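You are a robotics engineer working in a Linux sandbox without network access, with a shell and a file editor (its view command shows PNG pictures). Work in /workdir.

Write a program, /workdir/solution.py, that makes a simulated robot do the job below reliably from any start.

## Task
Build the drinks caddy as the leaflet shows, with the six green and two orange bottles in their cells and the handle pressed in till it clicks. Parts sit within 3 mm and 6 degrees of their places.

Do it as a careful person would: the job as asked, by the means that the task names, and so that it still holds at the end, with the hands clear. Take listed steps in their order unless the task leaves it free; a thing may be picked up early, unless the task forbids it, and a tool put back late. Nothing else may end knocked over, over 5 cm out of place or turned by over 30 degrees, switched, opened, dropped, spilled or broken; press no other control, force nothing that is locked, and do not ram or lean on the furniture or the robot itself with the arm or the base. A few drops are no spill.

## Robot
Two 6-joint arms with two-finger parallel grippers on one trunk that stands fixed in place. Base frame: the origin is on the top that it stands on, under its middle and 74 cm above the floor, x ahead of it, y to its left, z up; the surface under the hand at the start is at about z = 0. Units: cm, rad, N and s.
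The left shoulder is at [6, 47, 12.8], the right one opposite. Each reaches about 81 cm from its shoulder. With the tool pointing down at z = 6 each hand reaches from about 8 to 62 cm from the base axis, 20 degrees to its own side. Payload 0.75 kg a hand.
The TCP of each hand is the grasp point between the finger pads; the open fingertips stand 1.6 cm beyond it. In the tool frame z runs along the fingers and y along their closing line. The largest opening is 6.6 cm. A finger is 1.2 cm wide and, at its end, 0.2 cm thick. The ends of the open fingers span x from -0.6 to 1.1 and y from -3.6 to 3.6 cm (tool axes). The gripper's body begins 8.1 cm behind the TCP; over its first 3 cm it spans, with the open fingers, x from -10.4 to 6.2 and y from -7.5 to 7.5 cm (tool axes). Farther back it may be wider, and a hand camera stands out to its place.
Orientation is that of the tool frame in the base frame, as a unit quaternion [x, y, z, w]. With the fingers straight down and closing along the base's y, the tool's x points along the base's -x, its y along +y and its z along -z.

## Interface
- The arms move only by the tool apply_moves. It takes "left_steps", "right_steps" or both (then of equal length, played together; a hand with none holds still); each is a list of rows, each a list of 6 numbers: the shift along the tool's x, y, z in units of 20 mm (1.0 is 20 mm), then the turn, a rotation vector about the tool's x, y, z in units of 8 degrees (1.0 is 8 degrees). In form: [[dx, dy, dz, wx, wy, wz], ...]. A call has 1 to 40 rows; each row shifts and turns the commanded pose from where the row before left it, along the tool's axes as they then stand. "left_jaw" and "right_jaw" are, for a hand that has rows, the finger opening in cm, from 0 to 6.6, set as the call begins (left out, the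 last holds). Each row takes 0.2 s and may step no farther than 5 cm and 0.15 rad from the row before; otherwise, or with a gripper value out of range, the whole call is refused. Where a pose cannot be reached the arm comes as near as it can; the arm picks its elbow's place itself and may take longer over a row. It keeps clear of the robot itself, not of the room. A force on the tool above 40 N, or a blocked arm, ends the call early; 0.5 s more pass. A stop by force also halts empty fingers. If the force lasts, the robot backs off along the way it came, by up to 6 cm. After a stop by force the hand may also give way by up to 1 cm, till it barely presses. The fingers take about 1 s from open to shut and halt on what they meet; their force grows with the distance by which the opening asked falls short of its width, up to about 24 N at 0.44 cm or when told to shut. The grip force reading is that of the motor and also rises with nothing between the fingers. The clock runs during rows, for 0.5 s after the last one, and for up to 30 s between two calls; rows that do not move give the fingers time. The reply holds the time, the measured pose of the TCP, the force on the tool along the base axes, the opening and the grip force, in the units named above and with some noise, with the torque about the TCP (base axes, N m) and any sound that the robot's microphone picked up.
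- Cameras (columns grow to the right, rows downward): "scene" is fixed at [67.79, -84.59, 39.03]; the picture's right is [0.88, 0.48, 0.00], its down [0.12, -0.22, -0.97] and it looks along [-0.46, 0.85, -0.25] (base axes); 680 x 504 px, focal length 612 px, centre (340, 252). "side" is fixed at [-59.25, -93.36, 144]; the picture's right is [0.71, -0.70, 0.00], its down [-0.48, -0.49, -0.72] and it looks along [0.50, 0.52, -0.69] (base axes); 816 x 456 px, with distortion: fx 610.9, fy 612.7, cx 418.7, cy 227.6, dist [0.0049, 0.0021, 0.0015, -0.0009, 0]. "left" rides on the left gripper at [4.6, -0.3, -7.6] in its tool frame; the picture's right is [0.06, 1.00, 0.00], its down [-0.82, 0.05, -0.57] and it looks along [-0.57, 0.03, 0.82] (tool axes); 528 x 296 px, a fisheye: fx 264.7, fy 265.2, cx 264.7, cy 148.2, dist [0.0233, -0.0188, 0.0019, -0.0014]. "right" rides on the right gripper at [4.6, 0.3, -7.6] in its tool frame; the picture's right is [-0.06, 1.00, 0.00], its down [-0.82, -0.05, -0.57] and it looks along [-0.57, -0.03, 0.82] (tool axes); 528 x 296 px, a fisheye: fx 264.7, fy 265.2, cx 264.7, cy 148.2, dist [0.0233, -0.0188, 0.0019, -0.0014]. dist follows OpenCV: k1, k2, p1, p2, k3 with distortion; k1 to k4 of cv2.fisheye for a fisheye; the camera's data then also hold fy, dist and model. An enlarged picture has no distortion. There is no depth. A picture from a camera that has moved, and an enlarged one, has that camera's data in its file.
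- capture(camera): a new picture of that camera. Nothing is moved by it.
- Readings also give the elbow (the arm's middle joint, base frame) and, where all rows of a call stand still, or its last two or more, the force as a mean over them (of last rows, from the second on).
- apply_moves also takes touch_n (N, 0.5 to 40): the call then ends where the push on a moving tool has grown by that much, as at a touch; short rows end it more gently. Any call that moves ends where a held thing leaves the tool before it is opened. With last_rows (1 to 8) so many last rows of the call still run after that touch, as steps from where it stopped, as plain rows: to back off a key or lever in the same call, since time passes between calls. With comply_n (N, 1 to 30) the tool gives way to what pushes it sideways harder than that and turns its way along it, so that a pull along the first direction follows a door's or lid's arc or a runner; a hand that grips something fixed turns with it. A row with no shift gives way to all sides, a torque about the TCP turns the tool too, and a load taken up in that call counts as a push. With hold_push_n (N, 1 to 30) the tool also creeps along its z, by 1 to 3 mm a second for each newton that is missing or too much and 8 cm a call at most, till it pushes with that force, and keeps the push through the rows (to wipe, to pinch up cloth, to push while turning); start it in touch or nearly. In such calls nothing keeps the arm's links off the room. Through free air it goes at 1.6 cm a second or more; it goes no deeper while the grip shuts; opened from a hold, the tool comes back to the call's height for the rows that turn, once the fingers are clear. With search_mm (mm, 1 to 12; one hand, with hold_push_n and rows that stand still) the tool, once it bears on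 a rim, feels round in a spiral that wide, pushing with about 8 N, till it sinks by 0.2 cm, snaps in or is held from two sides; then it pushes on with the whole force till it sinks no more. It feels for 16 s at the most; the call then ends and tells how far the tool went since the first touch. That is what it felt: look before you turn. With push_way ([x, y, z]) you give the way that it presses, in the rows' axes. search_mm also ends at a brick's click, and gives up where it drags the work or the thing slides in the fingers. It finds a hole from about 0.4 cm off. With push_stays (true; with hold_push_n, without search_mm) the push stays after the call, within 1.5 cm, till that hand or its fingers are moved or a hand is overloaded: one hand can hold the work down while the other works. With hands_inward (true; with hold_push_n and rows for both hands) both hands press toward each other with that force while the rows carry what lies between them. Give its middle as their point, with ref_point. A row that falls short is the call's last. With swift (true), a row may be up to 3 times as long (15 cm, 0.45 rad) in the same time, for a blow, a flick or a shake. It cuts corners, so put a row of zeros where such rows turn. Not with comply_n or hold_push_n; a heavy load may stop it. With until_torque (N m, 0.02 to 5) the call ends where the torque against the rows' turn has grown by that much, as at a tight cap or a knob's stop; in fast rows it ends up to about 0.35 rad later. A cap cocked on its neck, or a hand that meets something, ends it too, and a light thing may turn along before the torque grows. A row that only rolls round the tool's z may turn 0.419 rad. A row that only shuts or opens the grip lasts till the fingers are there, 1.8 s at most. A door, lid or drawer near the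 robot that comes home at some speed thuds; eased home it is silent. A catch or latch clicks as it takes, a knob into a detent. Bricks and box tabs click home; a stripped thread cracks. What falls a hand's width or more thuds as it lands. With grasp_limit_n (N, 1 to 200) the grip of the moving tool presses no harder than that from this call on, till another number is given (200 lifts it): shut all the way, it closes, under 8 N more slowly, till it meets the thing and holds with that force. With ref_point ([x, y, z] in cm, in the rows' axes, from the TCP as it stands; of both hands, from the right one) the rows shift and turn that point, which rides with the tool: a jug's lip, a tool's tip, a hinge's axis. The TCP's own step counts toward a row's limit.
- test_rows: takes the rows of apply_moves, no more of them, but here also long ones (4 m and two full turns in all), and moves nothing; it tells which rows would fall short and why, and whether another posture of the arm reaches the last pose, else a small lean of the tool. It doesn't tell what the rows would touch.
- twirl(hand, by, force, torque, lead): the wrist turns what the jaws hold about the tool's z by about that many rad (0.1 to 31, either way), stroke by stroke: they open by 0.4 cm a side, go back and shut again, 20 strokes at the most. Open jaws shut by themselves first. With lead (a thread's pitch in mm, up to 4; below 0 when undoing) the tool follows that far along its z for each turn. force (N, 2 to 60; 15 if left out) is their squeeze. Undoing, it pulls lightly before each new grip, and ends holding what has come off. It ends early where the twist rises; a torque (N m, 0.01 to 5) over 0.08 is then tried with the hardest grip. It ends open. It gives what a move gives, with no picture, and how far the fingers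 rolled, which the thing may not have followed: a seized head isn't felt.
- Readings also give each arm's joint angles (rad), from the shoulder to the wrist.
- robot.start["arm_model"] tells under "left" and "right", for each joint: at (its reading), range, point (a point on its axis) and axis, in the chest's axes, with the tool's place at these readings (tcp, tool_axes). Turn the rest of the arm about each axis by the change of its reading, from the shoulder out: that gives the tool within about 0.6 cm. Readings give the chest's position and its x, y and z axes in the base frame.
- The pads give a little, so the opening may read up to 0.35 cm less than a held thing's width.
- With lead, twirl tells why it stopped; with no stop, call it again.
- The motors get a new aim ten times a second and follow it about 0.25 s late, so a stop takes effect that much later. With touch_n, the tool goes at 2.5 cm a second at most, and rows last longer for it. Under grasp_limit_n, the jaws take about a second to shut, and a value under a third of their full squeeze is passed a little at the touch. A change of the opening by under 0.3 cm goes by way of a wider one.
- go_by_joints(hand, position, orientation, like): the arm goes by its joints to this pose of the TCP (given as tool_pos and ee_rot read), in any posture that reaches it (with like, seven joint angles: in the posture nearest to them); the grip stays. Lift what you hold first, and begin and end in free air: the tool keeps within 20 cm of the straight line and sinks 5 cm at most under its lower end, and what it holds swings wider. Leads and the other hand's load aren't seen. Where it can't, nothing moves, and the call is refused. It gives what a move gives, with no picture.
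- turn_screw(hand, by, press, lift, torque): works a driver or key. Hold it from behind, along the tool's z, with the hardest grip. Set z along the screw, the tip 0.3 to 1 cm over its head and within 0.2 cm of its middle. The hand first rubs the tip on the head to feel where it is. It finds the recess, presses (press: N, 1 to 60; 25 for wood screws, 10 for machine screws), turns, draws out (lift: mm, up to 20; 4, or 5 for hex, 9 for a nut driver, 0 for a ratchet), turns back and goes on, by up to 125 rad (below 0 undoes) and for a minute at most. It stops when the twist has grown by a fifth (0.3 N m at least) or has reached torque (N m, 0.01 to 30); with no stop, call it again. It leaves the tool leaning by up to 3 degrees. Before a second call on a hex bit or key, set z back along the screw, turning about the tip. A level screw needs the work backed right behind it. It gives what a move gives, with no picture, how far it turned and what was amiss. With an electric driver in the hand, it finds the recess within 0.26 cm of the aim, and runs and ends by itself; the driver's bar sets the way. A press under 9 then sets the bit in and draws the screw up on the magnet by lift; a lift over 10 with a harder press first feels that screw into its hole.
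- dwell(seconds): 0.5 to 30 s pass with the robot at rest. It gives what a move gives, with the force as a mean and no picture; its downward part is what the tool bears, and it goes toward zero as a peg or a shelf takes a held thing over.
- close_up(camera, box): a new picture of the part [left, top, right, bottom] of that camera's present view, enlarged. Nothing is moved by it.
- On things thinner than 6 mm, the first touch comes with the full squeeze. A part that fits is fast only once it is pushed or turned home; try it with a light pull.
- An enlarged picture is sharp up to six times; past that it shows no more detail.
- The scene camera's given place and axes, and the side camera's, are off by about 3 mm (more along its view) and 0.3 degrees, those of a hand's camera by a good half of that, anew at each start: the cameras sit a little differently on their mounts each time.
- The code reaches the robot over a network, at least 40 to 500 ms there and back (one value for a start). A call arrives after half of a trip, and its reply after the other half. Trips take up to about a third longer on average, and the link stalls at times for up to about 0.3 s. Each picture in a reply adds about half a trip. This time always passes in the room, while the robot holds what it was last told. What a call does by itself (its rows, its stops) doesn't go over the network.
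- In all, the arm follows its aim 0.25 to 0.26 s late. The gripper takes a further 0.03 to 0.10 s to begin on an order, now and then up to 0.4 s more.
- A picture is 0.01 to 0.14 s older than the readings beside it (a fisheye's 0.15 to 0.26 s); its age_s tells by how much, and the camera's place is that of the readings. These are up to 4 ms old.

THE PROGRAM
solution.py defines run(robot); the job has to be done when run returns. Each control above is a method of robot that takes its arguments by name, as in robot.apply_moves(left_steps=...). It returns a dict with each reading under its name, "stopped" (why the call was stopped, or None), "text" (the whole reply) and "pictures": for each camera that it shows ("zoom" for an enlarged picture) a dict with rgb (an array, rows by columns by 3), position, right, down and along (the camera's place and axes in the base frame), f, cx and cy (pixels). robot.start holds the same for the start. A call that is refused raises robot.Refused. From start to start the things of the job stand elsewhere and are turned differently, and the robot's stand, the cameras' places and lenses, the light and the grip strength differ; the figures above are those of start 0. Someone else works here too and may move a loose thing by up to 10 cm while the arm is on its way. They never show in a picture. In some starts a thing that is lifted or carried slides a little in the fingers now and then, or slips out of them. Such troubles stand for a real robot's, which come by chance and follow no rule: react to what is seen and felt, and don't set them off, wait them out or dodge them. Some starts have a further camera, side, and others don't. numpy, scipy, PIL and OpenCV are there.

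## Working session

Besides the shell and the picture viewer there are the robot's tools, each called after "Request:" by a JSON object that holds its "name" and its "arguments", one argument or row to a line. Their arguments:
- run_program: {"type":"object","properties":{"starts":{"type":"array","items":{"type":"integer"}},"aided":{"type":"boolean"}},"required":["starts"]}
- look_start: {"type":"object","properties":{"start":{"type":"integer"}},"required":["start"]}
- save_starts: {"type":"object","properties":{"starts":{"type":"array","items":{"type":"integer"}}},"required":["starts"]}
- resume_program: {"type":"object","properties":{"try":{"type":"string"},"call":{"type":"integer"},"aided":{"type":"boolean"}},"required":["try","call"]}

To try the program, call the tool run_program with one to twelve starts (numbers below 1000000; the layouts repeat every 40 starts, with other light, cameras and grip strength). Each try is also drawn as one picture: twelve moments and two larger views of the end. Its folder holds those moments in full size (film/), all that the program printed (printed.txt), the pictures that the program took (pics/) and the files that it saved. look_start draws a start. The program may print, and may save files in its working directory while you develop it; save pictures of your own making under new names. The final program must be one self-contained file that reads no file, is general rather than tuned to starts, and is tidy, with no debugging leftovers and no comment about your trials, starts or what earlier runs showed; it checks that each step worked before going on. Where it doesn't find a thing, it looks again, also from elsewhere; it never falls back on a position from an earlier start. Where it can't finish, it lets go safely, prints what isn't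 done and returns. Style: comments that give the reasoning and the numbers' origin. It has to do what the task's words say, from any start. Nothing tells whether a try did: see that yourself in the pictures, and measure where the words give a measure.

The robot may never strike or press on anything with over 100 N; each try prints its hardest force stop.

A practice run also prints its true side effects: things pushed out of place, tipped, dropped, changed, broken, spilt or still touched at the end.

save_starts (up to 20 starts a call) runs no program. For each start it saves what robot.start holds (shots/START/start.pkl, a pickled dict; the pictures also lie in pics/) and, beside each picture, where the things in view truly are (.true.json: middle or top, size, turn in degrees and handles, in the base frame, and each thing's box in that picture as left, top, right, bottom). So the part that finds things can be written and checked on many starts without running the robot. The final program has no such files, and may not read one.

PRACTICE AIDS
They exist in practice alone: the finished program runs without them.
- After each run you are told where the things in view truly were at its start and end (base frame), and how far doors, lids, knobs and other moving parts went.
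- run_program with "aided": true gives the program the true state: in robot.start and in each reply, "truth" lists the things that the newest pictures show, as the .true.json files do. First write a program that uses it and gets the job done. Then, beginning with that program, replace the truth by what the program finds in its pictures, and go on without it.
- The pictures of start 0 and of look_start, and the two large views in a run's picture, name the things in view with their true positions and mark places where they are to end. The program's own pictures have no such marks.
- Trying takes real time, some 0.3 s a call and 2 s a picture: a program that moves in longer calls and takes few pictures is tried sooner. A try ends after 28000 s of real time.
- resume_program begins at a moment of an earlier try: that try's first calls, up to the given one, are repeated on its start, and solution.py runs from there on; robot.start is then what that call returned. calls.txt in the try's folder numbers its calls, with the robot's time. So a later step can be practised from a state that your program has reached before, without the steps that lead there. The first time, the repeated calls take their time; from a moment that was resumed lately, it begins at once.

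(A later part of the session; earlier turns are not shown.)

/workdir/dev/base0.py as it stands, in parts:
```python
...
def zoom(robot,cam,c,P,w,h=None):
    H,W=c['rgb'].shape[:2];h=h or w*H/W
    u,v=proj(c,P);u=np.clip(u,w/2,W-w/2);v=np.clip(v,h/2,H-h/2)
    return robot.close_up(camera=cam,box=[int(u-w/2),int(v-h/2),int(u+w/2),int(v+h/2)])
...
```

```bash
cd /workdir; head -8 runs/006_start0/printed.txt | cut -c1-300; python3 - <<'E'
import pickle,numpy as np
from scipy.spatial.transform import Rotation as Rot
for s in (0,9):
    L=pickle.load(open(f'runs/006_start{s}/log.pkl','rb'))
    base=set(L[0][2])
    st={h:[np.array(L[0][2][h+'_tool_pos']),Rot.from_quat(L[0][2][h+'_ee_rot']),np.zeros(3)] for h in('left','right')}
    for i,(n,k,r) in enumerate(L):
        if n!='apply_moves': continue
        h='left' if 'left_steps' in k else 'right'
        p,R,e0=st[h]
        for row in k[h+'_steps']:
            p=p+R.apply(np.array(row[:3])*2);R=R*Rot.from_rotvec(np.radians(8)*np.array(row[3:]))
        e=r[h+'_tool_pos']-p
        st[h]=[p,R,e]
        ex={a:b for a,b in r.items() if a not in base and 'allow' not in a}
        if ex or np.linalg.norm(e-e0)>1.2: print(s,i,h,e0.round(1),e.round(1),len(k[h+'_steps']),r[h+'_joint angles'],ex)
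E
```

```text
58 every row is in reach
59 every row is in reach
59.5 every row is in reach
60 every row is in reach
60.3 every row is in reach
60.6 right hand would fall short: row 14 (row 14: the arm is stretched; short by 0.4 cm and 0.0 rad; no clear posture reaches the last pose from here; it does with the tool turned by [0.14, -0.227, 0.0] rad about the base axes)
61 right hand would fall short: row 14 (row 14: the arm is stretched; short by 1.0 cm and 0.017 rad; no clear posture reaches the last pose from here; it does with the tool turned by [0.262, -0.454, 0.0] rad about the base axes)
left go [28.66 29.53 29.66] err [-0.05  0.07 -0.03] [ 0.02 -0.24 -0.24] None [3.2, -1.4, 2.8] 37.8
0 15 left [-0.   0.1 -0.2] [0.  0.3 0.4] 10 [1.086, -0.55, 0.0, 2.136, -0.176, 1.281, 0.087] {'left_mean force': [0.69, 0.06, 2.05], 'right_mean force': [3.16, 1.02, 2.76]}
0 17 left [0.  0.3 0.4] [-0.1  0.4 -0.4] 20 [1.326, -0.421, 0.0, 1.888, -0.255, 1.126, 2.374] {'left_mean force': [-0.03, 3.55, -2.67], 'right_mean force': [2.81, 0.58, 1.76]}
0 19 left [-0.1  0.4 -0.4] [0.  0.3 0. ] 8 [1.304, 0.182, 0.0, 1.182, -0.089, 1.765, 1.95] {'left_mean force': [-1.31, 5.26, -3.19], 'right_mean force': [2.59, 0.24, 1.78]}
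0 21 left [0.  0.3 0. ] [-0.3 -0.  -0.2] 6 [1.3, -0.257, 0.0, 1.972, -0.164, 1.127, 1.81] {'left_mean force': [0.09, -4.12, 0.82], 'right_mean force': [2.36, 0.61, 1.82]}
0 23 left [-0.3 -0.  -0.2] [-0.2  0.3 -0. ] 13 [1.031, -0.122, 0.0, 1.248, -0.016, 2.042, 0.25] {'left_mean force': [-2.85, 3.06, -4.6], 'right_mean force': [1.9, 0.59, 1.45]}
0 25 left [-0.2  0.3 -0. ] [ 0.1  0.1 -0. ] 12 [1.112, -0.733, 0.0, 2.271, 0.063, 0.969, 1.299] {'left_mean force': [2.23, -1.11, 1.66], 'right_mean force': [1.7, 0.49, 0.9]}
0 27 left [ 0.1  0.1 -0. ] [-0.1  0.1 -0.1] 11 [1.084, 0.047, 0.0, 1.213, 0.023, 1.993, 0.661] {'left_mean force': [-1.78, 4.11, -4.06], 'right_mean force': [1.48, 0.44, 0.8]}
0 29 left [-0.1  0.1 -0.1] [-0.2 -0.2 -0.1] 14 [0.749, -0.312, 0.0, 1.679, -0.12, 1.637, -1.038] {'left_mean force': [2.85, -3.35, 2.96], 'right_mean force': [1.33, 0.38, 0.48]}
0 32 left [-0.4 -0.  -0.2] [-0.   0.1 -0. ] 4 [0.738, -0.314, 0.0, 1.679, -0.119, 1.641, -1.052] {'left_mean force': [3.37, -2.21, 2.74], 'right_mean force': [0.72, 0.62, 0.33]}
0 35 left [0.  0.1 0.1] [-0.4  0.  -0.2] 3 [0.747, -0.325, 0.0, 1.695, -0.117, 1.634, -1.042] {'left_mean force': [-2.92, 1.88, -3.14], 'right_mean force': [0.78, -0.22, 0.14]}
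0 37 left [-0.4  0.  -0.2] [-0.2 -0.1 -0.3] 7 [0.545, -0.361, 0.0, 1.644, 0.093, 1.742, -0.696] {'left_mean force': [-0.79, -0.24, -2.89], 'right_mean force': [1.17, 0.06, 0.54]}
0 39 left [-0.2 -0.1 -0.3] [-0.2  0.2  0. ] 5 [0.859, -0.052, 0.0, 1.384, -0.044, 1.894, -0.176] {'left_mean force': [-2.43, 3.26, -3.65], 'right_mean force': [0.82, 0.14, 0.19]}
0 41 left [-0.2  0.2  0. ] [0.2 0.1 0.1] 8 [1.141, -0.623, 0.0, 2.135, -0.29, 1.3, 0.483] {'left_mean force': [2.03, -1.74, 2.07], 'right_mean force': [0.95, 0.38, 0.23]}
0 43 left [0.2 0.1 0.1] [-0.2  0.2 -0.1] 8 [0.941, -0.047, 0.0, 1.611, 0.073, 1.454, 0.777] {'left_mean force': [-2.88, 3.32, -2.03], 'right_mean force': [0.66, 0.2, -0.25]}
0 45 left [-0.2  0.2 -0.1] [0.2 0.1 0. ] 9 [1.025, -0.597, 0.0, 1.991, -0.084, 1.445, 0.169] {'left_mean force': [1.82, -1.82, 1.98], 'right_mean force': [0.63, 0.06, 0.41]}
0 47 left [0.2 0.1 0. ] [ 0.3  0.3 -0.2] 6 [1.321, -0.274, 0.0, 1.97, -0.302, 1.391, 0.827] {'left_mean force': [-0.42, 3.54, -1.89], 'right_mean force': [0.37, 0.25, 0.15]}
0 49 left [ 0.3  0.3 -0.2] [-0.1  0.  -0.1] 11 [0.438, -0.145, 0.0, 1.454, 0.251, 1.803, -0.944] {'left_mean force': [-3.57, 1.33, -3.21], 'right_mean force': [0.25, 0.26, 0.05]}
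0 51 left [-0.1  0.  -0.1] [0.  0.4 0.1] 15 [0.548, 0.026, 0.0, 1.314, 0.162, 1.518, -2.309] {'left_mean force': [-4.38, 3.28, -3.6], 'right_mean force': [0.59, 0.25, 0.13]}
0 54 left [-0.3 -0.1 -0. ] [ 0.4  0.1 -0.3] 4 [0.548, 0.047, 0.0, 1.302, 0.164, 1.522, -2.321] {'left_mean force': [5.66, -3.1, 3.07], 'right_mean force': [0.49, 0.05, 0.04]}
0 57 left [ 0.5  0.1 -0.1] [-0.3  0.   0.1] 3 [0.557, 0.023, 0.0, 1.321, 0.171, 1.511, -2.311] {'left_mean force': [-4.91, 2.32, -3.89], 'right_mean force': [0.42, 0.09, 0.01]}
0 59 left [-0.3  0.   0.1] [ 0.2 -0.1  0.1] 18 [1.023, -0.4, 0.0, 1.744, -0.094, 1.632, 0.014] {'left_mean force': [2.66, -2.5, 2.73], 'right_mean force': [0.29, 0.4, 0.21]}
0 61 left [ 0.2 -0.1  0.1] [-0.3  0.1  0.1] 20 [0.298, -0.183, 0.0, 1.597, 0.428, 1.442, -2.777] {'left_mean force': [-4.29, 0.54, -3.36], 'right_mean force': [0.33, 0.48, -0.31]}
0 63 left [-0.3  0.1  0.1] [0.2 0.1 0. ] 19 [0.377, -0.483, 0.0, 1.934, 0.321, 1.552, -0.785] {'left_mean force': [3.42, -1.22, 2.33], 'right_mean force': [0.47, 0.21, 0.21]}
0 65 left [0.2 0.1 0. ] [ 0.1  0.3 -0.2] 17 [1.213, -0.171, 0.0, 1.815, -0.115, 1.215, 1.864] {'left_mean force': [-1.07, 4.18, -2.65], 'right_mean force': [0.22, 0.34, -0.07]}
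0 67 left [ 0.1  0.3 -0.2] [-0.1 -0.1 -0.1] 15 [1.134, -0.389, 0.0, 2.025, -0.159, 1.248, 0.305] {'left_mean force': [0.48, -3.9, 1.6], 'right_mean force': [0.03, 0.04, 0.19]}
0 69 left [-0.1 -0.1 -0.1] [-0.3 -0.  -0.1] 14 [0.908, -0.155, 0.0, 1.682, -0.183, 1.382, -1.335] {'left_mean force': [-3.05, 2.39, -2.97], 'right_mean force': [0.06, -0.21, -0.21]}
0 71 left [-0.3 -0.  -0.1] [-0.  -0.1  0.3] 8 [0.787, -0.089, 0.0, 1.751, 0.066, 1.419, -0.977] {'left_mean force': [0.02, -0.47, 2.0], 'right_mean force': [0.29, 0.21, 0.0]}
0 73 left [-0.  -0.1  0.3] [-0.2 -0.2  0.1] 10 [0.67, 0.564, 0.0, 0.6, 0.061, 2.094, -1.885] {'left_mean force': [-6.84, 5.01, -4.13], 'right_mean force': [0.2, 0.1, 0.18]}
0 75 left [-0.2 -0.2  0.1] [-0.8 -1.3 -1.3] 2 [0.66, 0.628, 0.0, 0.457, 0.0, 2.168, -1.965] {'left hand out of reach, approached as far as the arm can': 'row 2 (row 2: joint 5 at its end (1 is at the shoulder); short by 1.9 cm and 0.07 rad)'}
0 76 left [-0.8 -1.3 -1.3] [-0.8 -1.1 -1.8] 4 [0.674, 0.499, 0.0, 0.78, 0.112, 1.96, -1.826] {'left_mean force': [7.67, -5.87, 3.53], 'right_mean force': [0.29, 0.28, 0.22]}
0 79 left [-0.7 -1.1 -1.6] [-1.4 -1.  -1. ] 3 [0.677, 0.471, 0.0, 0.799, 0.117, 1.957, -1.82] {'left_mean force': [-6.52, 4.93, -3.75], 'right_mean force': [0.74, -0.06, 0.08]}
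0 81 left [-1.4 -1.  -1. ] [-0.9 -1.5 -1.6] 12 [0.808, 0.026, 0.0, 1.316, 0.061, 1.92, -0.553] {'left_mean force': [4.14, -3.91, 2.77], 'right_mean force': [0.72, 0.03, 0.12]}
0 83 left [-0.9 -1.5 -1.6] [-0.8 -2.2 -1.4] 9 [1.004, -0.052, 0.0, 1.737, 0.021, 1.393, 0.326] {'left_mean force': [3.56, -4.28, 1.7], 'right_mean force': [0.17, 0.24, 0.19]}
0 85 left [-0.8 -2.2 -1.4] [-1.1 -1.8 -1.7] 5 [1.009, -0.229, 0.0, 1.712, 0.033, 1.583, 0.173] {'left_mean force': [0.11, 0.49, -2.23], 'right_mean force': [-0.35, -0.14, -0.11]}
0 87 left [-1.1 -1.8 -1.7] [-1.3 -1.9 -0.9] 11 [0.876, -0.176, 0.0, 1.873, -0.002, 1.206, -0.969] {'left_mean force': [-0.21, -0.88, 2.04], 'right_mean force': [0.03, -0.1, 0.23]}
0 89 left [-1.3 -1.9 -0.9] [-1.4 -1.5 -1.4] 6 [0.874, 0.023, 0.0, 1.354, 0.014, 1.868, -0.744] {'left_mean force': [-3.34, 3.06, -3.09], 'right_mean force': [0.38, -0.22, 0.02]}
0 91 left [-1.4 -1.5 -1.4] [-0.6 -2.2 -1.2] 14 [1.232, -0.061, 0.0, 1.602, -0.009, 1.449, 0.939] {'left_mean force': [2.29, -5.07, 2.28], 'right_mean force': [-0.12, 0.38, -0.3]}
0 93 left [-0.6 -2.2 -1.2] [-1.4 -1.8 -1.4] 11 [1.012, -0.068, 0.0, 1.567, -0.051, 1.686, -0.26] {'left_mean force': [-2.16, 2.47, -2.82], 'right_mean force': [0.41, -0.09, 0.07]}
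0 95 left [-1.4 -1.8 -1.4] [-1.8 -2.  -1.8] 6 [0.972, -0.759, 0.0, 2.265, -0.101, 1.22, -0.382] {'left_mean force': [-0.3, -1.86, 2.23], 'right_mean force': [-0.03, 0.11, -0.37]}
0 98 left [-2.1 -1.8 -2.4] [-1.7 -2.2 -1.7] 4 [0.969, -0.752, 0.0, 2.26, -0.093, 1.216, -0.391] {'left_mean force': [2.06, -1.19, 2.67], 'right_mean force': [-0.06, 0.38, 0.02]}
0 101 left [-1.7 -2.2 -1.7] [-1.9 -2.  -2.1] 4 [0.977, -0.763, 0.0, 2.276, -0.101, 1.215, -0.377] {'left_mean force': [-1.85, 1.29, -2.88], 'right_mean force': [0.19, 0.0, 0.27]}
0 104 right [ 0.  -0.1 -0. ] [-0.2 -0.5 -0.2] 18 [1.281, 0.264, 0.0, 1.339, -0.061, 1.243, 0.185] {'left_mean force': [-2.18, 0.18, -2.44], 'right_mean force': [-1.68, -6.26, -2.26]}
0 106 right [-0.2 -0.5 -0.2] [ 0.3  0.2 -0.6] 5 [1.365, 0.108, 0.0, 1.491, -0.103, 1.229, 0.567] {'left_mean force': [-2.17, 0.1, -2.29], 'right_mean force': [1.9, 6.58, 2.19]}
0 108 right [ 0.3  0.2 -0.6] [ 0.1 -0.3 -0.3] 4 [1.401, 0.201, 0.0, 1.37, -0.169, 1.248, 0.637] {'left_mean force': [-1.87, 0.18, -1.65], 'right_mean force': [-0.48, -6.62, -3.21]}
0 110 right [ 0.1 -0.3 -0.3] [ 0.2 -0.1 -0.8] 7 [0.894, 0.059, 0.0, 1.412, 0.387, 1.421, 0.089] {'left_mean force': [-1.9, 0.08, -1.87], 'right_mean force': [-1.31, -1.37, -2.98]}
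0 112 right [ 0.2 -0.1 -0.8] [ 0.1 -0.3 -0.1] 8 [1.323, 0.356, 0.0, 0.981, -0.204, 1.606, 0.101] {'left_mean force': [-1.25, 0.33, -1.72], 'right_mean force': [-2.23, -8.05, -4.59]}
0 114 right [ 0.1 -0.3 -0.1] [-0.3  0.3 -0.5] 17 [1.33, 0.44, 0.0, 0.967, -0.447, 1.258, -1.606] {'left_mean force': [-1.04, 0.3, -1.06], 'right_mean force': [0.44, 6.11, 1.67]}
0 116 right [-0.3  0.3 -0.5] [-0.3  0.4 -0.4] 17 [1.33, 0.143, 0.0, 1.29, -0.187, 1.381, 0.075] {'left_mean force': [-1.35, 0.11, -1.23], 'right_mean force': [0.98, 7.85, 3.17]}
0 118 right [-0.3  0.4 -0.4] [ 0.1 -0.2  0.3] 21 [1.384, 0.253, 0.0, 1.288, -0.143, 0.932, 2.318] {'left_mean force': [-0.71, 0.12, -0.85], 'right_mean force': [0.39, -1.22, 1.2]}
0 121 right [-0.3 -0.2 -0.1] [-0.1  0.1 -0.7] 4 [1.388, 0.272, 0.0, 1.29, -0.143, 0.932, 2.316] {'left_mean force': [-0.76, -0.26, -1.3], 'right_mean force': [1.81, 8.35, 2.44]}
0 124 right [-0.2  0.1 -0.5] [-0.1 -0.4 -0.1] 3 [1.386, 0.248, 0.0, 1.306, -0.143, 0.93, 2.321] {'left_mean force': [-0.46, 0.03, -0.59], 'right_mean force': [-1.44, -7.38, -2.78]}
0 126 right [-0.1 -0.4 -0.1] [-0.3 -0.1  0. ] 20 [1.052, 0.387, 0.0, 1.089, 0.195, 1.436, -0.201] {'left_mean force': [-0.69, 0.1, -0.77], 'right_mean force': [-4.68, -7.37, -3.85]}
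0 128 right [-0.3 -0.1  0. ] [ 0.1 -0.1 -1.1] 19 [1.258, 0.283, 0.0, 1.155, 0.122, 1.056, 1.951] {'left_mean force': [-0.77, -0.02, -0.64], 'right_mean force': [-0.29, -2.29, -3.18]}
0 130 right [ 0.1 -0.1 -1.1] [0.1 0.  0.4] 17 [1.374, 0.367, 0.0, 1.126, -0.211, 1.403, 0.525] {'left_mean force': [-0.73, 0.34, -0.44], 'right_mean force': [0.71, 2.71, 2.04]}
0 132 right [0.1 0.  0.4] [-0.2  0.4 -0.4] 8 [1.192, 0.093, 0.0, 1.29, 0.243, 1.398, 0.813] {'left_mean force': [-0.59, 0.03, -0.21], 'right_mean force': [1.65, 5.85, 2.97]}
0 134 right [-0.2  0.4 -0.4] [-0.4  0.   0.1] 10 [1.019, 0.41, 0.0, 0.84, 0.145, 1.667, -0.232] {'left_mean force': [-0.2, 0.17, -0.33], 'right_mean force': [-5.4, -8.22, -5.59]}
0 136 right [-0.4  0.   0.1] [-0.3  0.2 -0.1] 7 [0.963, -0.148, 0.0, 1.829, 0.213, 0.935, -0.855] {'left_mean force': [-0.33, -0.04, -0.36], 'right_mean force': [2.29, 4.67, 1.61]}
0 138 right [-0.3  0.2 -0.1] [-0.2 -0.5  0.4] 7 [1.005, 0.634, 0.0, 0.522, 0.038, 1.777, -0.735] {'left_mean force': [-0.31, 0.5, -0.11], 'right_mean force': [-4.37, -8.48, -4.54]}
0 140 right [-0.2 -0.5  0.4] [ 0.2 -0.  -0.8] 6 [1.208, 0.599, 0.0, 0.742, -0.017, 1.628, -0.161] {'left_mean force': [-0.21, -0.03, 0.17], 'right_mean force': [3.46, 8.47, 2.06]}
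0 142 right [ 0.2 -0.  -0.8] [-0.7 -1.2 -0.9] 2 [1.21, 0.803, 0.0, 0.293, -0.061, 1.887, -0.131] {'right hand out of reach, approached as far as the arm can': 'row 2 (row 2: the arm is stretched; short by 1.7 cm and 0.07 rad)'}
0 143 right [-0.7 -1.2 -0.9] [-1.  -0.8 -1.9] 4 [1.206, 0.485, 0.0, 0.976, 0.028, 1.47, -0.195] {'left_mean force': [-0.35, 0.33, -0.14], 'right_mean force': [3.24, 9.79, 2.43]}
0 146 right [-0.9 -0.9 -1.7] [-0.7 -1.6 -1.1] 4 [1.196, 0.456, 0.0, 0.998, 0.03, 1.47, -0.208] {'left_mean force': [-0.37, 0.06, 0.1], 'right_mean force': [-2.47, -8.0, -3.37]}
0 148 right [-0.7 -1.6 -1.1] [-0.4 -0.5 -2.1] 9 [0.731, 0.028, 0.0, 1.604, 0.417, 1.091, -1.475] {'left_mean force': [-0.16, -0.03, 0.0], 'right_mean force': [5.14, 4.15, 2.42]}
0 150 right [-0.4 -0.5 -2.1] [-0.5 -1.1 -1.7] 10 [0.733, 0.229, 0.0, 1.232, 0.449, 1.581, -0.625] {'left_mean force': [0.02, 0.03, 0.07], 'right_mean force': [-4.96, -4.47, -3.59]}
0 152 right [-0.5 -1.1 -1.7] [-0.4 -0.8 -1.7] 6 [1.044, 0.192, 0.0, 1.424, 0.141, 1.175, -0.695] {'left_mean force': [-0.18, -0.19, 0.01], 'right_mean force': [4.27, 6.97, 1.95]}
0 154 right [-0.4 -0.8 -1.7] [-0.5 -1.9 -1. ] 9 [1.162, 0.298, 0.0, 0.998, 0.117, 1.66, 0.267] {'left_mean force': [-0.06, 0.22, 0.13], 'right_mean force': [-2.97, -7.99, -4.6]}
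0 156 right [-0.5 -1.9 -1. ] [-0.1 -1.4 -1.4] 6 [1.192, -0.251, 0.0, 2.026, 0.148, 0.782, 0.288] {'left_mean force': [-0.11, 0.36, -0.23], 'right_mean force': [1.96, 3.95, 1.22]}
0 158 right [-0.1 -1.4 -1.4] [-0.7 -2.1 -0.9] 16 [1.463, 0.031, 0.0, 1.628, -0.272, 0.812, 2.412] {'left_mean force': [-0.37, 0.0, -0.24], 'right_mean force': [-0.08, -6.15, -2.93]}
0 160 right [-0.7 -2.1 -0.9] [-0.9 -2.  -1. ] 16 [1.464, 0.295, 0.0, 1.241, -0.223, 1.309, 0.794] {'left_mean force': [-0.06, 0.36, 0.29], 'right_mean force': [-0.97, -7.77, -3.13]}
0 162 right [-0.9 -2.  -1. ] [-1.4 -0.8 -0.2] 20 [1.312, 0.431, 0.0, 1.141, -0.463, 1.124, -1.286] {'left_mean force': [-0.15, 0.05, -0.22], 'right_mean force': [0.47, 1.81, 2.55]}
0 165 right [-1.4 -1.2 -1. ] [-1.5 -0.8 -1.7] 4 [1.312, 0.445, 0.0, 1.159, -0.459, 1.115, -1.29] {'left_mean force': [0.08, 0.2, -0.13], 'right_mean force': [1.78, 9.87, 1.41]}
0 168 right [-1.4 -0.6 -1.5] [-1.5 -1.4 -1. ] 3 [1.311, 0.419, 0.0, 1.182, -0.459, 1.112, -1.295] {'left_mean force': [0.03, 0.14, -0.27], 'right_mean force': [-1.23, -7.98, -2.26]}
0 170 right [-1.5 -1.4 -1. ] [-0.6 -1.  -1.7] 14 [1.051, 0.243, 0.0, 1.194, 0.131, 1.463, -0.506] {'left_mean force': [-0.17, 0.07, -0.05], 'right_mean force': [4.57, 7.42, 3.2]}
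0 172 right [-0.6 -1.  -1.7] [-0.9 -1.9 -0.9] 8 [1.335, 0.274, 0.0, 1.192, -0.045, 1.4, 0.419] {'left_mean force': [0.06, -0.15, 0.01], 'right_mean force': [-1.61, -7.53, -4.01]}
0 174 right [-0.9 -1.9 -0.9] [-0.9 -1.9 -1.1] 4 [1.396, 0.34, 0.0, 0.908, -0.133, 1.642, 0.559] {'left_mean force': [0.16, 0.33, 0.13], 'right_mean force': [-0.95, -8.45, -4.62]}
0 176 right [-0.9 -1.9 -1.1] [-0.8 -1.2 -0.7] 5 [1.152, 0.37, 0.0, 0.974, 0.124, 1.587, 0.154] {'left_mean force': [0.3, 0.16, 0.17], 'right_mean force': [0.47, 1.05, 2.36]}
0 178 right [-0.8 -1.2 -0.7] [-0.2 -0.8 -2.1] 11 [0.709, 0.152, 0.0, 1.382, 0.396, 1.365, -1.285] {'left_mean force': [0.12, 0.15, -0.06], 'right_mean force': [5.59, 4.84, 2.46]}
0 180 right [-0.2 -0.8 -2.1] [-1.1 -1.5 -1. ] 19 [1.257, 0.393, 0.0, 1.171, 0.112, 1.218, 1.258] {'left_mean force': [-0.33, 0.12, -0.08], 'right_mean force': [-2.17, -8.32, -3.18]}
0 182 right [-1.1 -1.5 -1. ] [-0.6 -1.6 -2. ] 11 [1.269, 0.361, 0.0, 1.035, -0.005, 1.628, 0.33] {'left_mean force': [0.18, -0.12, -0.08], 'right_mean force': [0.11, -1.01, -3.24]}
0 184 right [-0.6 -1.6 -2. ] [-1.1 -1.9 -0.8] 18 [1.571, 0.314, 0.0, 1.276, -0.417, 1.037, 2.512] {'left_mean force': [0.22, 0.01, 0.22], 'right_mean force': [0.38, -8.16, -3.12]}
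< truncated lines 89-94 >
...reach, approached as far as the arm can': 'row 2 (row 2: joint 5 at its end (1 is at the shoulder); short by 1.9 cm and 0.0 rad)'}
9 15 left [-0.1  0.  -4.5] [-0.1  0.3 -4.2] 17 [0.332, -0.291, 0.0, 2.143, 0.524, 1.349, -1.655] {'left_mean force': [-1.38, 0.83, 0.2], 'right_mean force': [3.13, 1.14, 2.35]}
9 17 left [-0.1  0.3 -4.2] [-0.1  0.4 -4.3] 7 [0.846, 0.012, 0.0, 1.599, 0.017, 1.475, -1.363] {'left_mean force': [-2.47, 3.29, -2.13], 'right_mean force': [2.92, 0.85, 1.79]}
9 19 left [-0.1  0.4 -4.3] [-0.2  0.4 -4.3] 6 [1.122, 0.14, 0.0, 1.213, -0.117, 1.923, -0.974] {'left_mean force': [-2.65, 5.09, -3.21], 'right_mean force': [2.71, 1.07, 1.75]}
9 21 left [-0.2  0.4 -4.3] [ 0.3  0.2 -3.9] 16 [1.302, 0.197, 0.0, 1.422, 0.009, 1.658, 0.853] {'left_mean force': [0.75, -0.19, 1.98], 'right_mean force': [2.5, 1.01, 1.24]}
9 23 left [ 0.3  0.2 -3.9] [-0.  -0.1 -4.5] 18 [0.96, 0.063, 0.0, 1.662, 0.058, 1.393, -1.398] {'left_mean force': [2.95, -5.27, 1.21], 'right_mean force': [1.71, 1.2, 0.95]}
9 25 left [-0.  -0.1 -4.5] [ 0.   0.1 -4.4] 10 [1.154, -0.232, 0.0, 2.039, -0.26, 0.942, -1.785] {'left_mean force': [2.24, -4.72, 0.74], 'right_mean force': [2.05, 0.68, 0.84]}
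9 27 left [ 0.   0.1 -4.4] [-0.3  0.3 -4.4] 16 [1.063, -0.134, 0.0, 1.705, -0.007, 1.564, -0.501] {'left_mean force': [-2.32, 3.85, -2.62], 'right_mean force': [1.36, 0.41, 0.76]}
9 29 left [-0.3  0.3 -4.4] [ 0.1  0.2 -3.9] 9 [1.253, -0.129, 0.0, 1.93, -0.311, 1.108, -0.869] {'left_mean force': [0.12, -0.21, 1.82], 'right_mean force': [1.45, 0.44, 0.79]}
9 32 left [-0.4  0.3 -4.3] [ 0.1  0.1 -4.3] 4 [1.253, -0.115, 0.0, 1.929, -0.312, 1.112, -0.88] {'left_mean force': [1.98, -3.75, 0.82], 'right_mean force': [1.42, 0.36, 0.6]}
9 35 left [ 0.1  0.1 -4.4] [-0.3  0.2 -4.5] 4 [1.264, -0.122, 0.0, 1.941, -0.312, 1.107, -0.867] {'left_mean force': [-1.79, 3.46, -1.78], 'right_mean force': [1.31, 0.73, 0.41]}
9 37 left [-0.3  0.2 -4.5] [-0.1 -0.  -4.4] 10 [0.862, -0.281, 0.0, 2.119, 0.204, 1.096, -0.695] {'left_mean force': [2.81, -3.66, 0.98], 'right_mean force': [1.17, 0.42, 0.58]}
9 39 left [-0.1 -0.  -4.4] [ 0.   0.5 -4.3] 17 [0.965, 0.246, 0.0, 1.164, 0.038, 1.662, -2.19] {'left_mean force': [-3.45, 5.43, -3.32], 'right_mean force': [1.09, 0.32, 0.51]}
9 41 left [ 0.   0.5 -4.3] [ 0.2  0.1 -4.6] 16 [1.093, -0.014, 0.0, 1.637, -0.045, 1.567, -0.52] {'left_mean force': [3.41, -4.94, 1.56], 'right_mean force': [1.13, 0.15, 0.14]}
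9 43 left [ 0.2  0.1 -4.6] [ 0.1  0.  -4.4] 9 [1.295, -0.108, 0.0, 1.703, -0.019, 1.566, 0.4] {'left_mean force': [1.83, -5.14, 1.78], 'right_mean force': [0.66, 0.21, 0.13]}
9 45 left [ 0.1  0.  -4.4] [-0.2  0.5 -4.3] 5 [1.196, 0.061, 0.0, 1.614, 0.007, 1.541, 0.045] {'left_mean force': [-2.09, 4.61, -1.74], 'right_mean force': [0.64, 0.07, 0.33]}
9 47 left [-0.2  0.5 -4.3] [ 0.1  0.4 -4.3] 16 [1.344, 0.291, 0.0, 1.323, 0.016, 1.548, 1.784] {'left_mean force': [-0.74, 6.39, -1.8], 'right_mean force': [0.73, 0.43, 0.5]}
9 49 left [ 0.1  0.4 -4.3] [-0.1 -0.1 -4.6] 15 [1.089, 0.058, 0.0, 1.728, 0.101, 1.531, 0.009] {'left_mean force': [2.09, -5.24, 0.57], 'right_mean force': [0.34, -0.04, 0.02]}
9 51 left [-0.1 -0.1 -4.6] [-0.2  0.  -4.5] 8 [0.894, -0.3, 0.0, 1.953, 0.12, 1.393, -0.791] {'left_mean force': [2.21, -3.82, 1.54], 'right_mean force': [0.64, -0.03, 0.31]}
9 54 left [-0.4  0.2 -4.5] [ 0.1  0.2 -4.5] 4 [0.878, -0.304, 0.0, 1.957, 0.124, 1.393, -0.808] {'left_mean force': [3.34, -3.22, 1.27], 'right_mean force': [0.48, 0.07, 0.29]}
9 57 left [-0.   0.2 -4.4] [-0.4  0.3 -4.5] 4 [0.89, -0.318, 0.0, 1.97, 0.124, 1.389, -0.792] {'left_mean force': [-2.6, 2.54, -2.26], 'right_mean force': [0.76, 0.39, 0.5]}
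9 59 left [-0.4  0.3 -4.5] [-0.1  0.4 -4.4] 9 [1.154, 0.082, 0.0, 1.587, 0.019, 1.588, 0.175] {'left_mean force': [-1.69, 4.93, -2.16], 'right_mean force': [0.29, 0.16, -0.04]}
9 61 left [-0.1  0.4 -4.4] [-0.2  0.1 -4.4] 9 [0.298, -0.67, 0.0, 2.328, 0.48, 1.417, -1.131] {'left_mean force': [2.42, -1.19, 1.7], 'right_mean force': [0.65, 0.67, -0.14]}
9 63 left [-0.2  0.1 -4.4] [-0.   0.3 -4.4] 8 [1.175, -0.035, 0.0, 1.691, -0.016, 1.6, -0.335] {'left_mean force': [-1.25, 4.06, -1.92], 'right_mean force': [0.51, 0.06, 0.02]}
9 65 left [-0.   0.3 -4.4] [-0.3  0.4 -4.3] 11 [0.995, 0.023, 0.0, 1.382, -0.028, 1.658, -1.536] {'left_mean force': [-3.05, 3.79, -3.45], 'right_mean force': [0.25, 0.1, 0.26]}
9 67 left [-0.3  0.4 -4.3] [ 0.2  0.2 -4.1] 11 [1.138, 0.215, 0.0, 1.491, -0.019, 1.569, -0.431] {'left_mean force': [0.3, 0.53, 1.18], 'right_mean force': [0.21, 0.24, 0.25]}
9 69 left [ 0.2  0.2 -4.1] [-0.1  0.1 -4.7] 20 [1.054, -0.157, 0.0, 1.651, 0.028, 1.286, -2.616] {'left_mean force': [1.31, -3.88, 0.78], 'right_mean force': [0.05, 0.18, -0.41]}
9 71 left [-0.1  0.1 -4.7] [-0.   0.  -4.4] 19 [0.253, -0.817, 0.0, 2.536, 0.581, 1.138, -1.604] {'left_mean force': [2.49, -1.56, 1.41], 'right_mean force': [0.19, -0.15, -0.18]}
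9 73 left [-0.   0.  -4.4] [ 0.   0.4 -4.3] 16 [1.148, -0.017, 0.0, 1.787, -0.108, 1.1, -1.977] {'left_mean force': [-1.82, 4.72, -1.86], 'right_mean force': [0.05, 0.05, -0.03]}
9 76 left [-0.4  0.2 -5.2] [ 0.2  0.2 -3.9] 4 [1.15, -0.016, 0.0, 1.77, -0.115, 1.105, -1.986] {'left_mean force': [0.84, -0.05, 2.06], 'right_mean force': [-0.1, 0.41, 0.01]}
9 79 left [ 0.2  0.2 -3.8] [-0.4  0.2 -4.9] 4 [1.157, 0.0, 0.0, 1.782, -0.105, 1.108, -1.984] {'left_mean force': [-0.76, 0.67, -2.9], 'right_mean force': [0.13, 0.18, 0.2]}
9 81 left [-0.4  0.2 -4.9] [-0.2  0.2 -4.2] 18 [1.208, 0.091, 0.0, 1.676, -0.031, 1.426, -0.072] {'left_mean force': [-1.54, 3.79, -1.21], 'right_mean force': [0.02, 0.61, 0.35]}
9 83 left [-0.2  0.2 -4.2] [-0.3  0.2 -4.5] 13 [0.892, 0.035, 0.0, 1.756, 0.112, 1.229, -1.627] {'left_mean force': [-0.37, -0.08, -0.99], 'right_mean force': [0.35, -0.02, 0.26]}
9 85 left [-0.3  0.2 -4.5] [ 0.   0.2 -4.5] 11 [1.044, -0.325, 0.0, 1.939, 0.012, 1.349, -0.457] {'left_mean force': [2.3, -2.62, 1.11], 'right_mean force': [0.01, 0.27, 0.04]}
9 87 left [ 0.   0.2 -4.5] [-0.   0.4 -4.4] 6 [1.265, -0.056, 0.0, 1.724, -0.162, 1.646, -0.12] {'left_mean force': [-0.89, 4.23, -2.18], 'right_mean force': [0.34, 0.41, -0.17]}
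9 89 left [-0.   0.4 -4.4] [-0.4  0.4 -4.4] 10 [0.929, 0.042, 0.0, 1.543, 0.133, 1.501, -1.239] {'left_mean force': [-3.57, 4.08, -2.96], 'right_mean force': [0.06, 0.02, 0.23]}
9 91 left [-0.4  0.4 -4.4] [ 0.1  0.  -4.4] 10 [1.058, -0.51, 0.0, 2.1, 0.035, 1.363, -0.244] {'left_mean force': [2.24, -2.46, 2.28], 'right_mean force': [0.09, 0.35, -0.02]}
9 93 left [ 0.1  0.  -4.4] [-0.1  0.4 -4.4] 5 [1.276, -0.333, 0.0, 2.025, -0.058, 1.255, 0.22] {'left_mean force': [-0.56, 3.45, -2.3], 'right_mean force': [0.46, 0.19, 0.31]}
9 95 left [-0.1  0.4 -4.4] [-0.2  0.2 -4.3] 14 [1.34, 0.34, 0.0, 1.103, 0.065, 1.812, 1.649] {'left_mean force': [-1.39, 6.54, -2.89], 'right_mean force': [0.47, -0.12, -0.12]}
9 98 left [ 0.  -0.2 -4.8] [-0.   0.3 -4.3] 4 [1.335, 0.332, 0.0, 1.115, 0.065, 1.799, 1.649] {'left_mean force': [-1.18, 6.9, -3.21], 'right_mean force': [0.16, -0.33, 0.17]}
9 101 left [ 0.   0.3 -4.3] [ 0.  -0.2 -5. ] 4 [1.337, 0.367, 0.0, 1.086, 0.063, 1.813, 1.662] {'left_mean force': [1.7, -8.75, 2.09], 'right_mean force': [-0.07, 0.13, 0.12]}
9 104 right [ 0.1 -0.  -0.1] [ 0.1 -0.4 -0.2] 16 [1.042, -0.312, 0.0, 2.025, 0.175, 0.909, -0.572] {'left_mean force': [3.23, -1.84, 1.44], 'right_mean force': [-1.87, -3.37, -2.01]}
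9 106 right [ 0.1 -0.4 -0.2] [ 0.3 -0.3 -0.2] 17 [1.206, 0.319, 0.0, 1.258, 0.407, 1.321, 1.25] {'left_mean force': [2.59, -1.54, 1.12], 'right_mean force': [-2.29, -6.77, -2.9]}
9 108 right [ 0.3 -0.3 -0.2] [-0.1  0.2 -0.2] 15 [1.068, -0.131, 0.0, 1.726, 0.253, 1.281, -0.279] {'left_mean force': [2.2, -1.48, 0.95], 'right_mean force': [2.03, 5.3, 1.79]}
9 110 right [-0.1  0.2 -0.2] [ 0.  -0.3 -0.2] 7 [1.372, 0.019, 0.0, 1.553, -0.131, 1.243, -0.4] {'left_mean force': [1.78, -1.08, 0.93], 'right_mean force': [-1.14, -5.17, -2.41]}
9 112 right [ 0.  -0.3 -0.2] [ 0.2  0.  -0.3] 7 [1.379, -0.194, 0.0, 1.925, -0.115, 0.984, 0.099] {'left_mean force': [1.96, -1.42, 0.97], 'right_mean force': [1.73, 4.99, 1.2]}
9 114 right [ 0.2  0.  -0.3] [-0.2 -0.2 -0.1] 12 [1.159, 0.194, 0.0, 1.189, 0.304, 1.578, 0.813] {'left_mean force': [1.68, -1.19, 0.64], 'right_mean force': [-2.52, -5.97, -3.6]}
9 116 right [-0.2 -0.2 -0.1] [ 0.1 -0.1 -0. ] 11 [1.265, 0.586, 0.0, 0.586, -0.009, 2.039, -0.11] {'left_mean force': [1.48, -0.74, 0.27], 'right_mean force': [-2.44, -8.28, -4.59]}
9 118 right [ 0.1 -0.1 -0. ] [ 0.2  0.1 -0.6] 6 [1.328, 0.105, 0.0, 1.464, -0.098, 1.306, -0.328] {'left_mean force': [1.12, -0.85, 0.44], 'right_mean force': [1.89, 5.9, 1.61]}
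9 121 right [ 0.1 -0.3 -0.2] [-0.2  0.3 -0.6] 4 [1.34, 0.105, 0.0, 1.463, -0.105, 1.306, -0.332] {'left_mean force': [1.36, -0.7, 0.4], 'right_mean force': [0.7, 6.58, 2.08]}
9 124 right [-0.1  0.2 -0.4] [ 0.1 -0.2 -0.2] 4 [1.328, 0.086, 0.0, 1.478, -0.096, 1.302, -0.347] {'left_mean force': [0.86, -0.94, 0.79], 'right_mean force': [-0.72, -5.38, -2.49]}
9 126 right [ 0.1 -0.2 -0.2] [-0. -0.  0.] 7 [1.072, 0.445, 0.0, 0.916, 0.075, 1.733, -1.108] {'left_mean force': [1.04, -0.82, 0.26], 'right_mean force': [-4.04, -6.87, -3.52]}
9 128 right [-0. -0.  0.] [ 0.2  0.1 -0.2] 7 [1.066, -0.281, 0.0, 2.051, 0.101, 0.873, -0.871] {'left_mean force': [0.83, -0.48, 0.56], 'right_mean force': [2.43, 3.41, 1.01]}
9 130 right [ 0.2  0.1 -0.2] [ 0.1 -0.3 -0.2] 10 [1.332, 0.009, 0.0, 1.593, -0.03, 1.267, 0.283] {'left_mean force': [0.87, -0.67, -0.05], 'right_mean force': [-0.7, -5.23, -2.25]}
9 132 right [ 0.1 -0.3 -0.2] [ 0.   0.1 -0.4] 8 [1.239, -0.094, 0.0, 1.77, 0.215, 1.094, 0.695] {'left_mean force': [0.61, -0.25, 0.21], 'right_mean force': [1.65, 5.47, 1.48]}
9 134 right [ 0.   0.1 -0.4] [-0.3 -0.   0.1] 17 [0.929, 0.319, 0.0, 1.007, 0.222, 1.717, -1.222] {'left_mean force': [0.33, -0.43, -0.39], 'right_mean force': [-4.63, -5.8, -3.78]}
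9 136 right [-0.3 -0.   0.1] [-0.1 -0.2 -0.2] 9 [1.428, 0.29, 0.0, 1.066, -0.162, 1.71, -0.106] {'left_mean force': [0.05, -0.3, -0.64], 'right_mean force': [-0.79, -6.86, -4.11]}
9 138 right [-0.1 -0.2 -0.2] [-0.1  0.1 -0.1] 8 [1.0, -0.389, 0.0, 2.199, 0.396, 0.731, -1.094] {'left_mean force': [-0.04, -0.25, -0.62], 'right_mean force': [1.49, 3.56, 1.31]}
9 140 right [-0.1  0.1 -0.1] [ 0.2 -0.3 -0. ] 8 [1.079, 0.534, 0.0, 0.864, 0.195, 1.656, -1.014] {'left_mean force': [-0.13, -0.41, -0.81], 'right_mean force': [-2.5, -6.44, -2.79]}
9 143 right [ 0.2 -0.1 -0.2] [ 0.   0.2 -0.9] 4 [1.089, 0.567, 0.0, 0.838, 0.194, 1.667, -1.002] {'left_mean force': [0.18, -0.24, -0.52], 'right_mean force': [4.43, 9.59, 2.41]}
9 146 right [ 0.2  0.2 -0.8] [ 0.2 -0.2  0. ] 4 [1.08, 0.543, 0.0, 0.848, 0.197, 1.667, -1.012] {'left_mean force': [0.16, -0.5, -0.64], 'right_mean force': [-3.64, -7.99, -3.42]}
9 148 right [ 0.2 -0.2  0. ] [ 0.2  0.2 -0.8] 9 [1.157, 0.257, 0.0, 0.956, 0.047, 1.871, -0.209] {'left_mean force': [0.37, -0.4, -0.13], 'right_mean force': [0.89, 0.54, -2.29]}
9 150 right [ 0.2  0.2 -0.8] [ 0.3  0.1 -0.8] 11 [1.204, 0.222, 0.0, 1.264, 0.194, 1.389, 0.852] {'left_mean force': [0.14, -0.46, -0.1], 'right_mean force': [3.31, 7.33, 2.37]}
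9 152 right [ 0.3  0.1 -0.8] [ 0.  -0.2 -0.2] 8 [1.377, 0.346, 0.0, 1.026, 0.023, 1.646, 0.424] {'left_mean force': [0.01, -0.26, -0.27], 'right_mean force': [-1.56, -6.88, -3.2]}
9 154 right [ 0.  -0.2 -0.2] [-0.   0.2 -0.5] 20 [1.096, 0.003, 0.0, 1.506, 0.028, 1.157, -1.918] {'left_mean force': [-0.02, -0.5, -0.47], 'right_mean force': [2.15, 5.75, 2.29]}
9 156 right [-0.   0.2 -0.5] [ 0.2 -0.3 -0.1] 14 [1.227, 0.182, 0.0, 1.339, -0.023, 1.382, -0.473] {'left_mean force': [0.44, -0.4, -0.2], 'right_mean force': [-1.02, -5.07, -1.7]}
9 158 right [ 0.2 -0.3 -0.1] [ 0.2  0.1 -0.7] 20 [1.264, 0.173, 0.0, 1.445, 0.312, 1.075, 1.529] {'left_mean force': [0.23, -0.22, -0.16], 'right_mean force': [2.35, 6.5, 1.09]}
9 160 right [ 0.2  0.1 -0.7] [-0.1  0.2 -0.4] 18 [1.07, 0.099, 0.0, 1.422, 0.225, 1.511, -0.44] {'left_mean force': [0.37, 0.09, -0.31], 'right_mean force': [2.39, 6.0, 2.32]}
9 162 right [-0.1  0.2 -0.4] [ 0.2  0.  -0.3] 4 [1.105, -0.017, 0.0, 1.737, 0.25, 1.112, -0.435] {'left_mean force': [0.24, -0.07, -0.25], 'right_mean force': [2.77, 5.08, 0.64]}
9 165 right [ 0.1 -0.4 -0.1] [-0.1  0.1 -0.3] 4 [1.115, -0.017, 0.0, 1.737, 0.243, 1.11, -0.415] {'left_mean force': [0.28, -0.09, 0.08], 'right_mean force': [1.88, 5.44, 1.53]}
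9 168 right [-0.   0.1 -0.2] [ 0.1 -0.4 -0.1] 3 [1.101, -0.035, 0.0, 1.751, 0.253, 1.11, -0.436] {'left_mean force': [0.14, 0.02, 0.08], 'right_mean force': [-1.46, -4.0, -1.32]}
9 170 right [ 0.1 -0.4 -0.1] [ 0.2  0.  -0.3] 5 [1.299, -0.101, 0.0, 1.826, 0.082, 0.944, 0.134] {'left_mean force': [0.2, 0.1, -0.22], 'right_mean force': [1.73, 4.54, 0.91]}
9 172 right [ 0.2  0.  -0.3] [-0.3 -0.   0. ] 7 [1.295, 0.431, 0.0, 0.684, -0.017, 2.059, 0.209] {'left_mean force': [0.0, -0.32, -0.43], 'right_mean force': [-2.04, -6.59, -4.17]}
9 174 right [-0.3 -0.   0. ] [ 0.   0.2 -0.6] 8 [1.182, 0.367, 0.0, 1.127, 0.075, 1.581, -0.579] {'left_mean force': [-0.04, -0.07, -0.21], 'right_mean force': [2.54, 7.48, 1.98]}
9 176 right [ 0.   0.2 -0.6] [ 0.1  0.1 -0.5] 6 [1.414, -0.028, 0.0, 1.623, -0.302, 1.194, -0.429] {'left_mean force': [-0.05, -0.32, 0.17], 'right_mean force': [1.26, 5.34, 2.02]}
9 178 right [ 0.1  0.1 -0.5] [-0.  -0.1  0.1] 8 [1.107, 0.424, 0.0, 0.904, 0.028, 1.775, -0.372] {'left_mean force': [0.42, -0.37, -0.27], 'right_mean force': [-3.36, -6.76, -3.24]}
9 180 right [-0.  -0.1  0.1] [-0.  -0.1 -0. ] 10 [1.328, 0.539, 0.0, 0.709, -0.197, 1.773, -1.117] {'left_mean force': [-0.48, -0.02, 0.27], 'right_mean force': [-2.14, -7.52, -3.58]}
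9 182 right [-0.  -0.1 -0. ] [-0.1  0.3 -1. ] 13 [1.306, 0.592, 0.0, 0.742, -0.009, 1.728, 0.124] {'left_mean force': [0.41, -0.08, 0.07], 'right_mean force': [2.93, 11.07, 3.44]}
9 184 right [-0.1  0.3 -1. ] [ 0.4  0.2 -1. ] 6 [1.318, 0.49, 0.0, 0.986, -0.023, 1.55, 0.564] {'left_mean force': [0.25, -0.18, 0.25], 'right_mean force': [3.1, 10.18, 2.47]}
9 186 right [ 0.4  0.2 -1. ] [-0.3 -0.2 -0.5] 2 [1.307, 0.817, 0.0, 0.305, -0.04, 1.993, 0.604] {'right hand out of reach, approached as far as the arm can': 'row 2 (row 2: the arm is stretched; short by 0.3 cm and 0.017 rad)'}
9 187 right [-0.3 -0.2 -0.5] [ 0.2 -0.1 -1.1] 4 [1.318, 0.471, 0.0, 1.023, -0.019, 1.524, 0.572] {'left_mean force': [0.05, 0.08, 0.29], 'right_mean force': [2.27, 8.87, 1.33]}
9 190 right [ 0.2 -0.1 -1. ] [-0.4 -0.3 -0.3] 4 [1.328, 0.445, 0.0, 1.038, -0.019, 1.522, 0.562] {'left_mean force': [0.35, -0.12, 0.14], 'right_mean force': [-1.84, -7.06, -2.36]}
9 207 left [-0.1  0.3 -4.6] [-0.1  0.3 -4.6] 11 [0.197, -0.449, 0.0, 1.92, 0.021, 1.67, 0.028] {'left_mean force': [3.28, 0.26, 1.46], 'right_mean force': [-1.66, 0.69, -1.72]}
9 208 left [-0.1  0.3 -4.6] [-0.1  0.3 -4.6] 11 [0.197, -0.449, 0.0, 1.922, 0.021, 1.67, 0.028] {'left_mean force': [2.89, 0.35, 1.41], 'right_mean force': [-1.47, 0.66, -1.32]}
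```

```bash
cd /workdir
mkdir -p src; cat > src/a_geom.py <<'E'
import itertools

import cv2
import numpy as np
from scipy.spatial.transform import Rotation

# --------------------------------------------------------------------------
# Geometry. Lengths are in cm, angles in rad; a pose is a 4 x 4 matrix.
# --------------------------------------------------------------------------

DEG = np.pi / 180
X, Y, Z = np.eye(3)
norm = np.linalg.norm


def turn(vector):
    """Rotation matrix of a rotation vector."""
    return cv2.Rodrigues(np.asarray(vector, float))[0]


def turn_vector(matrix):
    return Rotation.from_matrix(matrix).as_rotvec()


def pose(place=(0, 0, 0), axes=None):
    out = np.eye(4)
    out[:3, 3] = place
    if axes is not None:
        out[:3, :3] = axes
    return out


def flat_pose(x, y, yaw, z=0.0):
    return pose((x, y, z), turn(yaw * Z))


def yaw_of(frame):
    return np.arctan2(frame[1, 0], frame[0, 0])


def inverse(frame):
    return pose(-frame[:3, :3].T @ frame[:3, 3], frame[:3, :3].T)


def apply(frame, points):
    return np.asarray(points, float) @ frame[:3, :3].T + frame[:3, 3]


def shifted(frame, shift):
    """The pose moved along the base axes."""
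    return pose(frame[:3, 3] + shift, frame[:3, :3])


def twist_pose(twist):
    """Pose of a twist: three shifts, then a rotation vector."""
    return pose(twist[:3], turn(twist[3:6]))


def twist_of(frame):
    return np.r_[frame[:3, 3], turn_vector(frame[:3, :3])]


def adjoint(frame):
    """Carries a small twist from the frame's own axes to its parent's."""
    out = np.zeros((6, 6))
    out[:3, :3] = out[3:, 3:] = frame[:3, :3]
    out[:3, 3:] = np.cross(frame[:3, 3], frame[:3, :3].T).T
    return out


def blend(first, second, share):
    """The pose a share of the way from the first to the second."""
    swing = turn_vector(first[:3, :3].T @ second[:3, :3])
    return pose(first[:3, 3] + share * (second[:3, 3] - first[:3, 3]),
                first[:3, :3] @ turn(share * swing))


def unit(vectors):
    vectors = np.asarray(vectors, float)
    return vectors / np.maximum(norm(vectors, axis=-1, keepdims=True), 1e-9)


def wrap(angle, period=2 * np.pi):
    return (angle + period / 2) % period - period / 2
E
cat > dev/bottleprof.py <<'E'
import cv2,json,glob,numpy as np,pickle
L=pickle.load(open('runs/006_start0/log.pkl','rb'));T=L[0][2]['truth']
fs=sorted(glob.glob('runs/006_start0/pics/*zoom.png'));outs=[]
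c0=json.load(open(fs[0][:-3]+'json'))
B=sorted([t for t in T if 'bottle' in t['name']],key=lambda t:np.linalg.norm(np.array(t['centre'])-c0['position']))
for f,b in zip(fs,B):
    c={k:np.array(v) for k,v in json.load(open(f[:-3]+'json')).items()};im=cv2.imread(f)
    C=np.array(b['centre'])*[1,1,0];d=(C-c['position'])*[1,1,0];d/=np.linalg.norm(d);u=np.array([d[1],-d[0],0])
    S=55;xs,zs=np.meshgrid(np.arange(-4*S,4*S)/S,16.5-np.arange(0,18*S)/S)
    P=C+xs[...,None]*u+zs[...,None]*[0,0,1]-c['position'];z=P@c['along']
    o=cv2.remap(im,(c['cx']-.5+c['f']*(P@c['right'])/z).astype('f'),(c['cy']-.5+c['f']*(P@c['down'])/z).astype('f'),cv2.INTER_CUBIC)
    for k in range(-1,17): cv2.line(o,(0,int((16.5-k)*S)),(25,int((16.5-k)*S)),(255,0,0));cv2.putText(o,str(k),(0,int((16.5-k)*S)),0,.4,(255,0,0))
    for k in range(-3,4):
        for z in range(-1,17): cv2.circle(o,((k+4)*S,int((16.5-z)*S)),1,(255,0,0))
    outs.append(o)
cv2.imwrite('view/a.png',np.hstack(outs))
E
python3 dev/bottleprof.py
```

```text
(no output)
```

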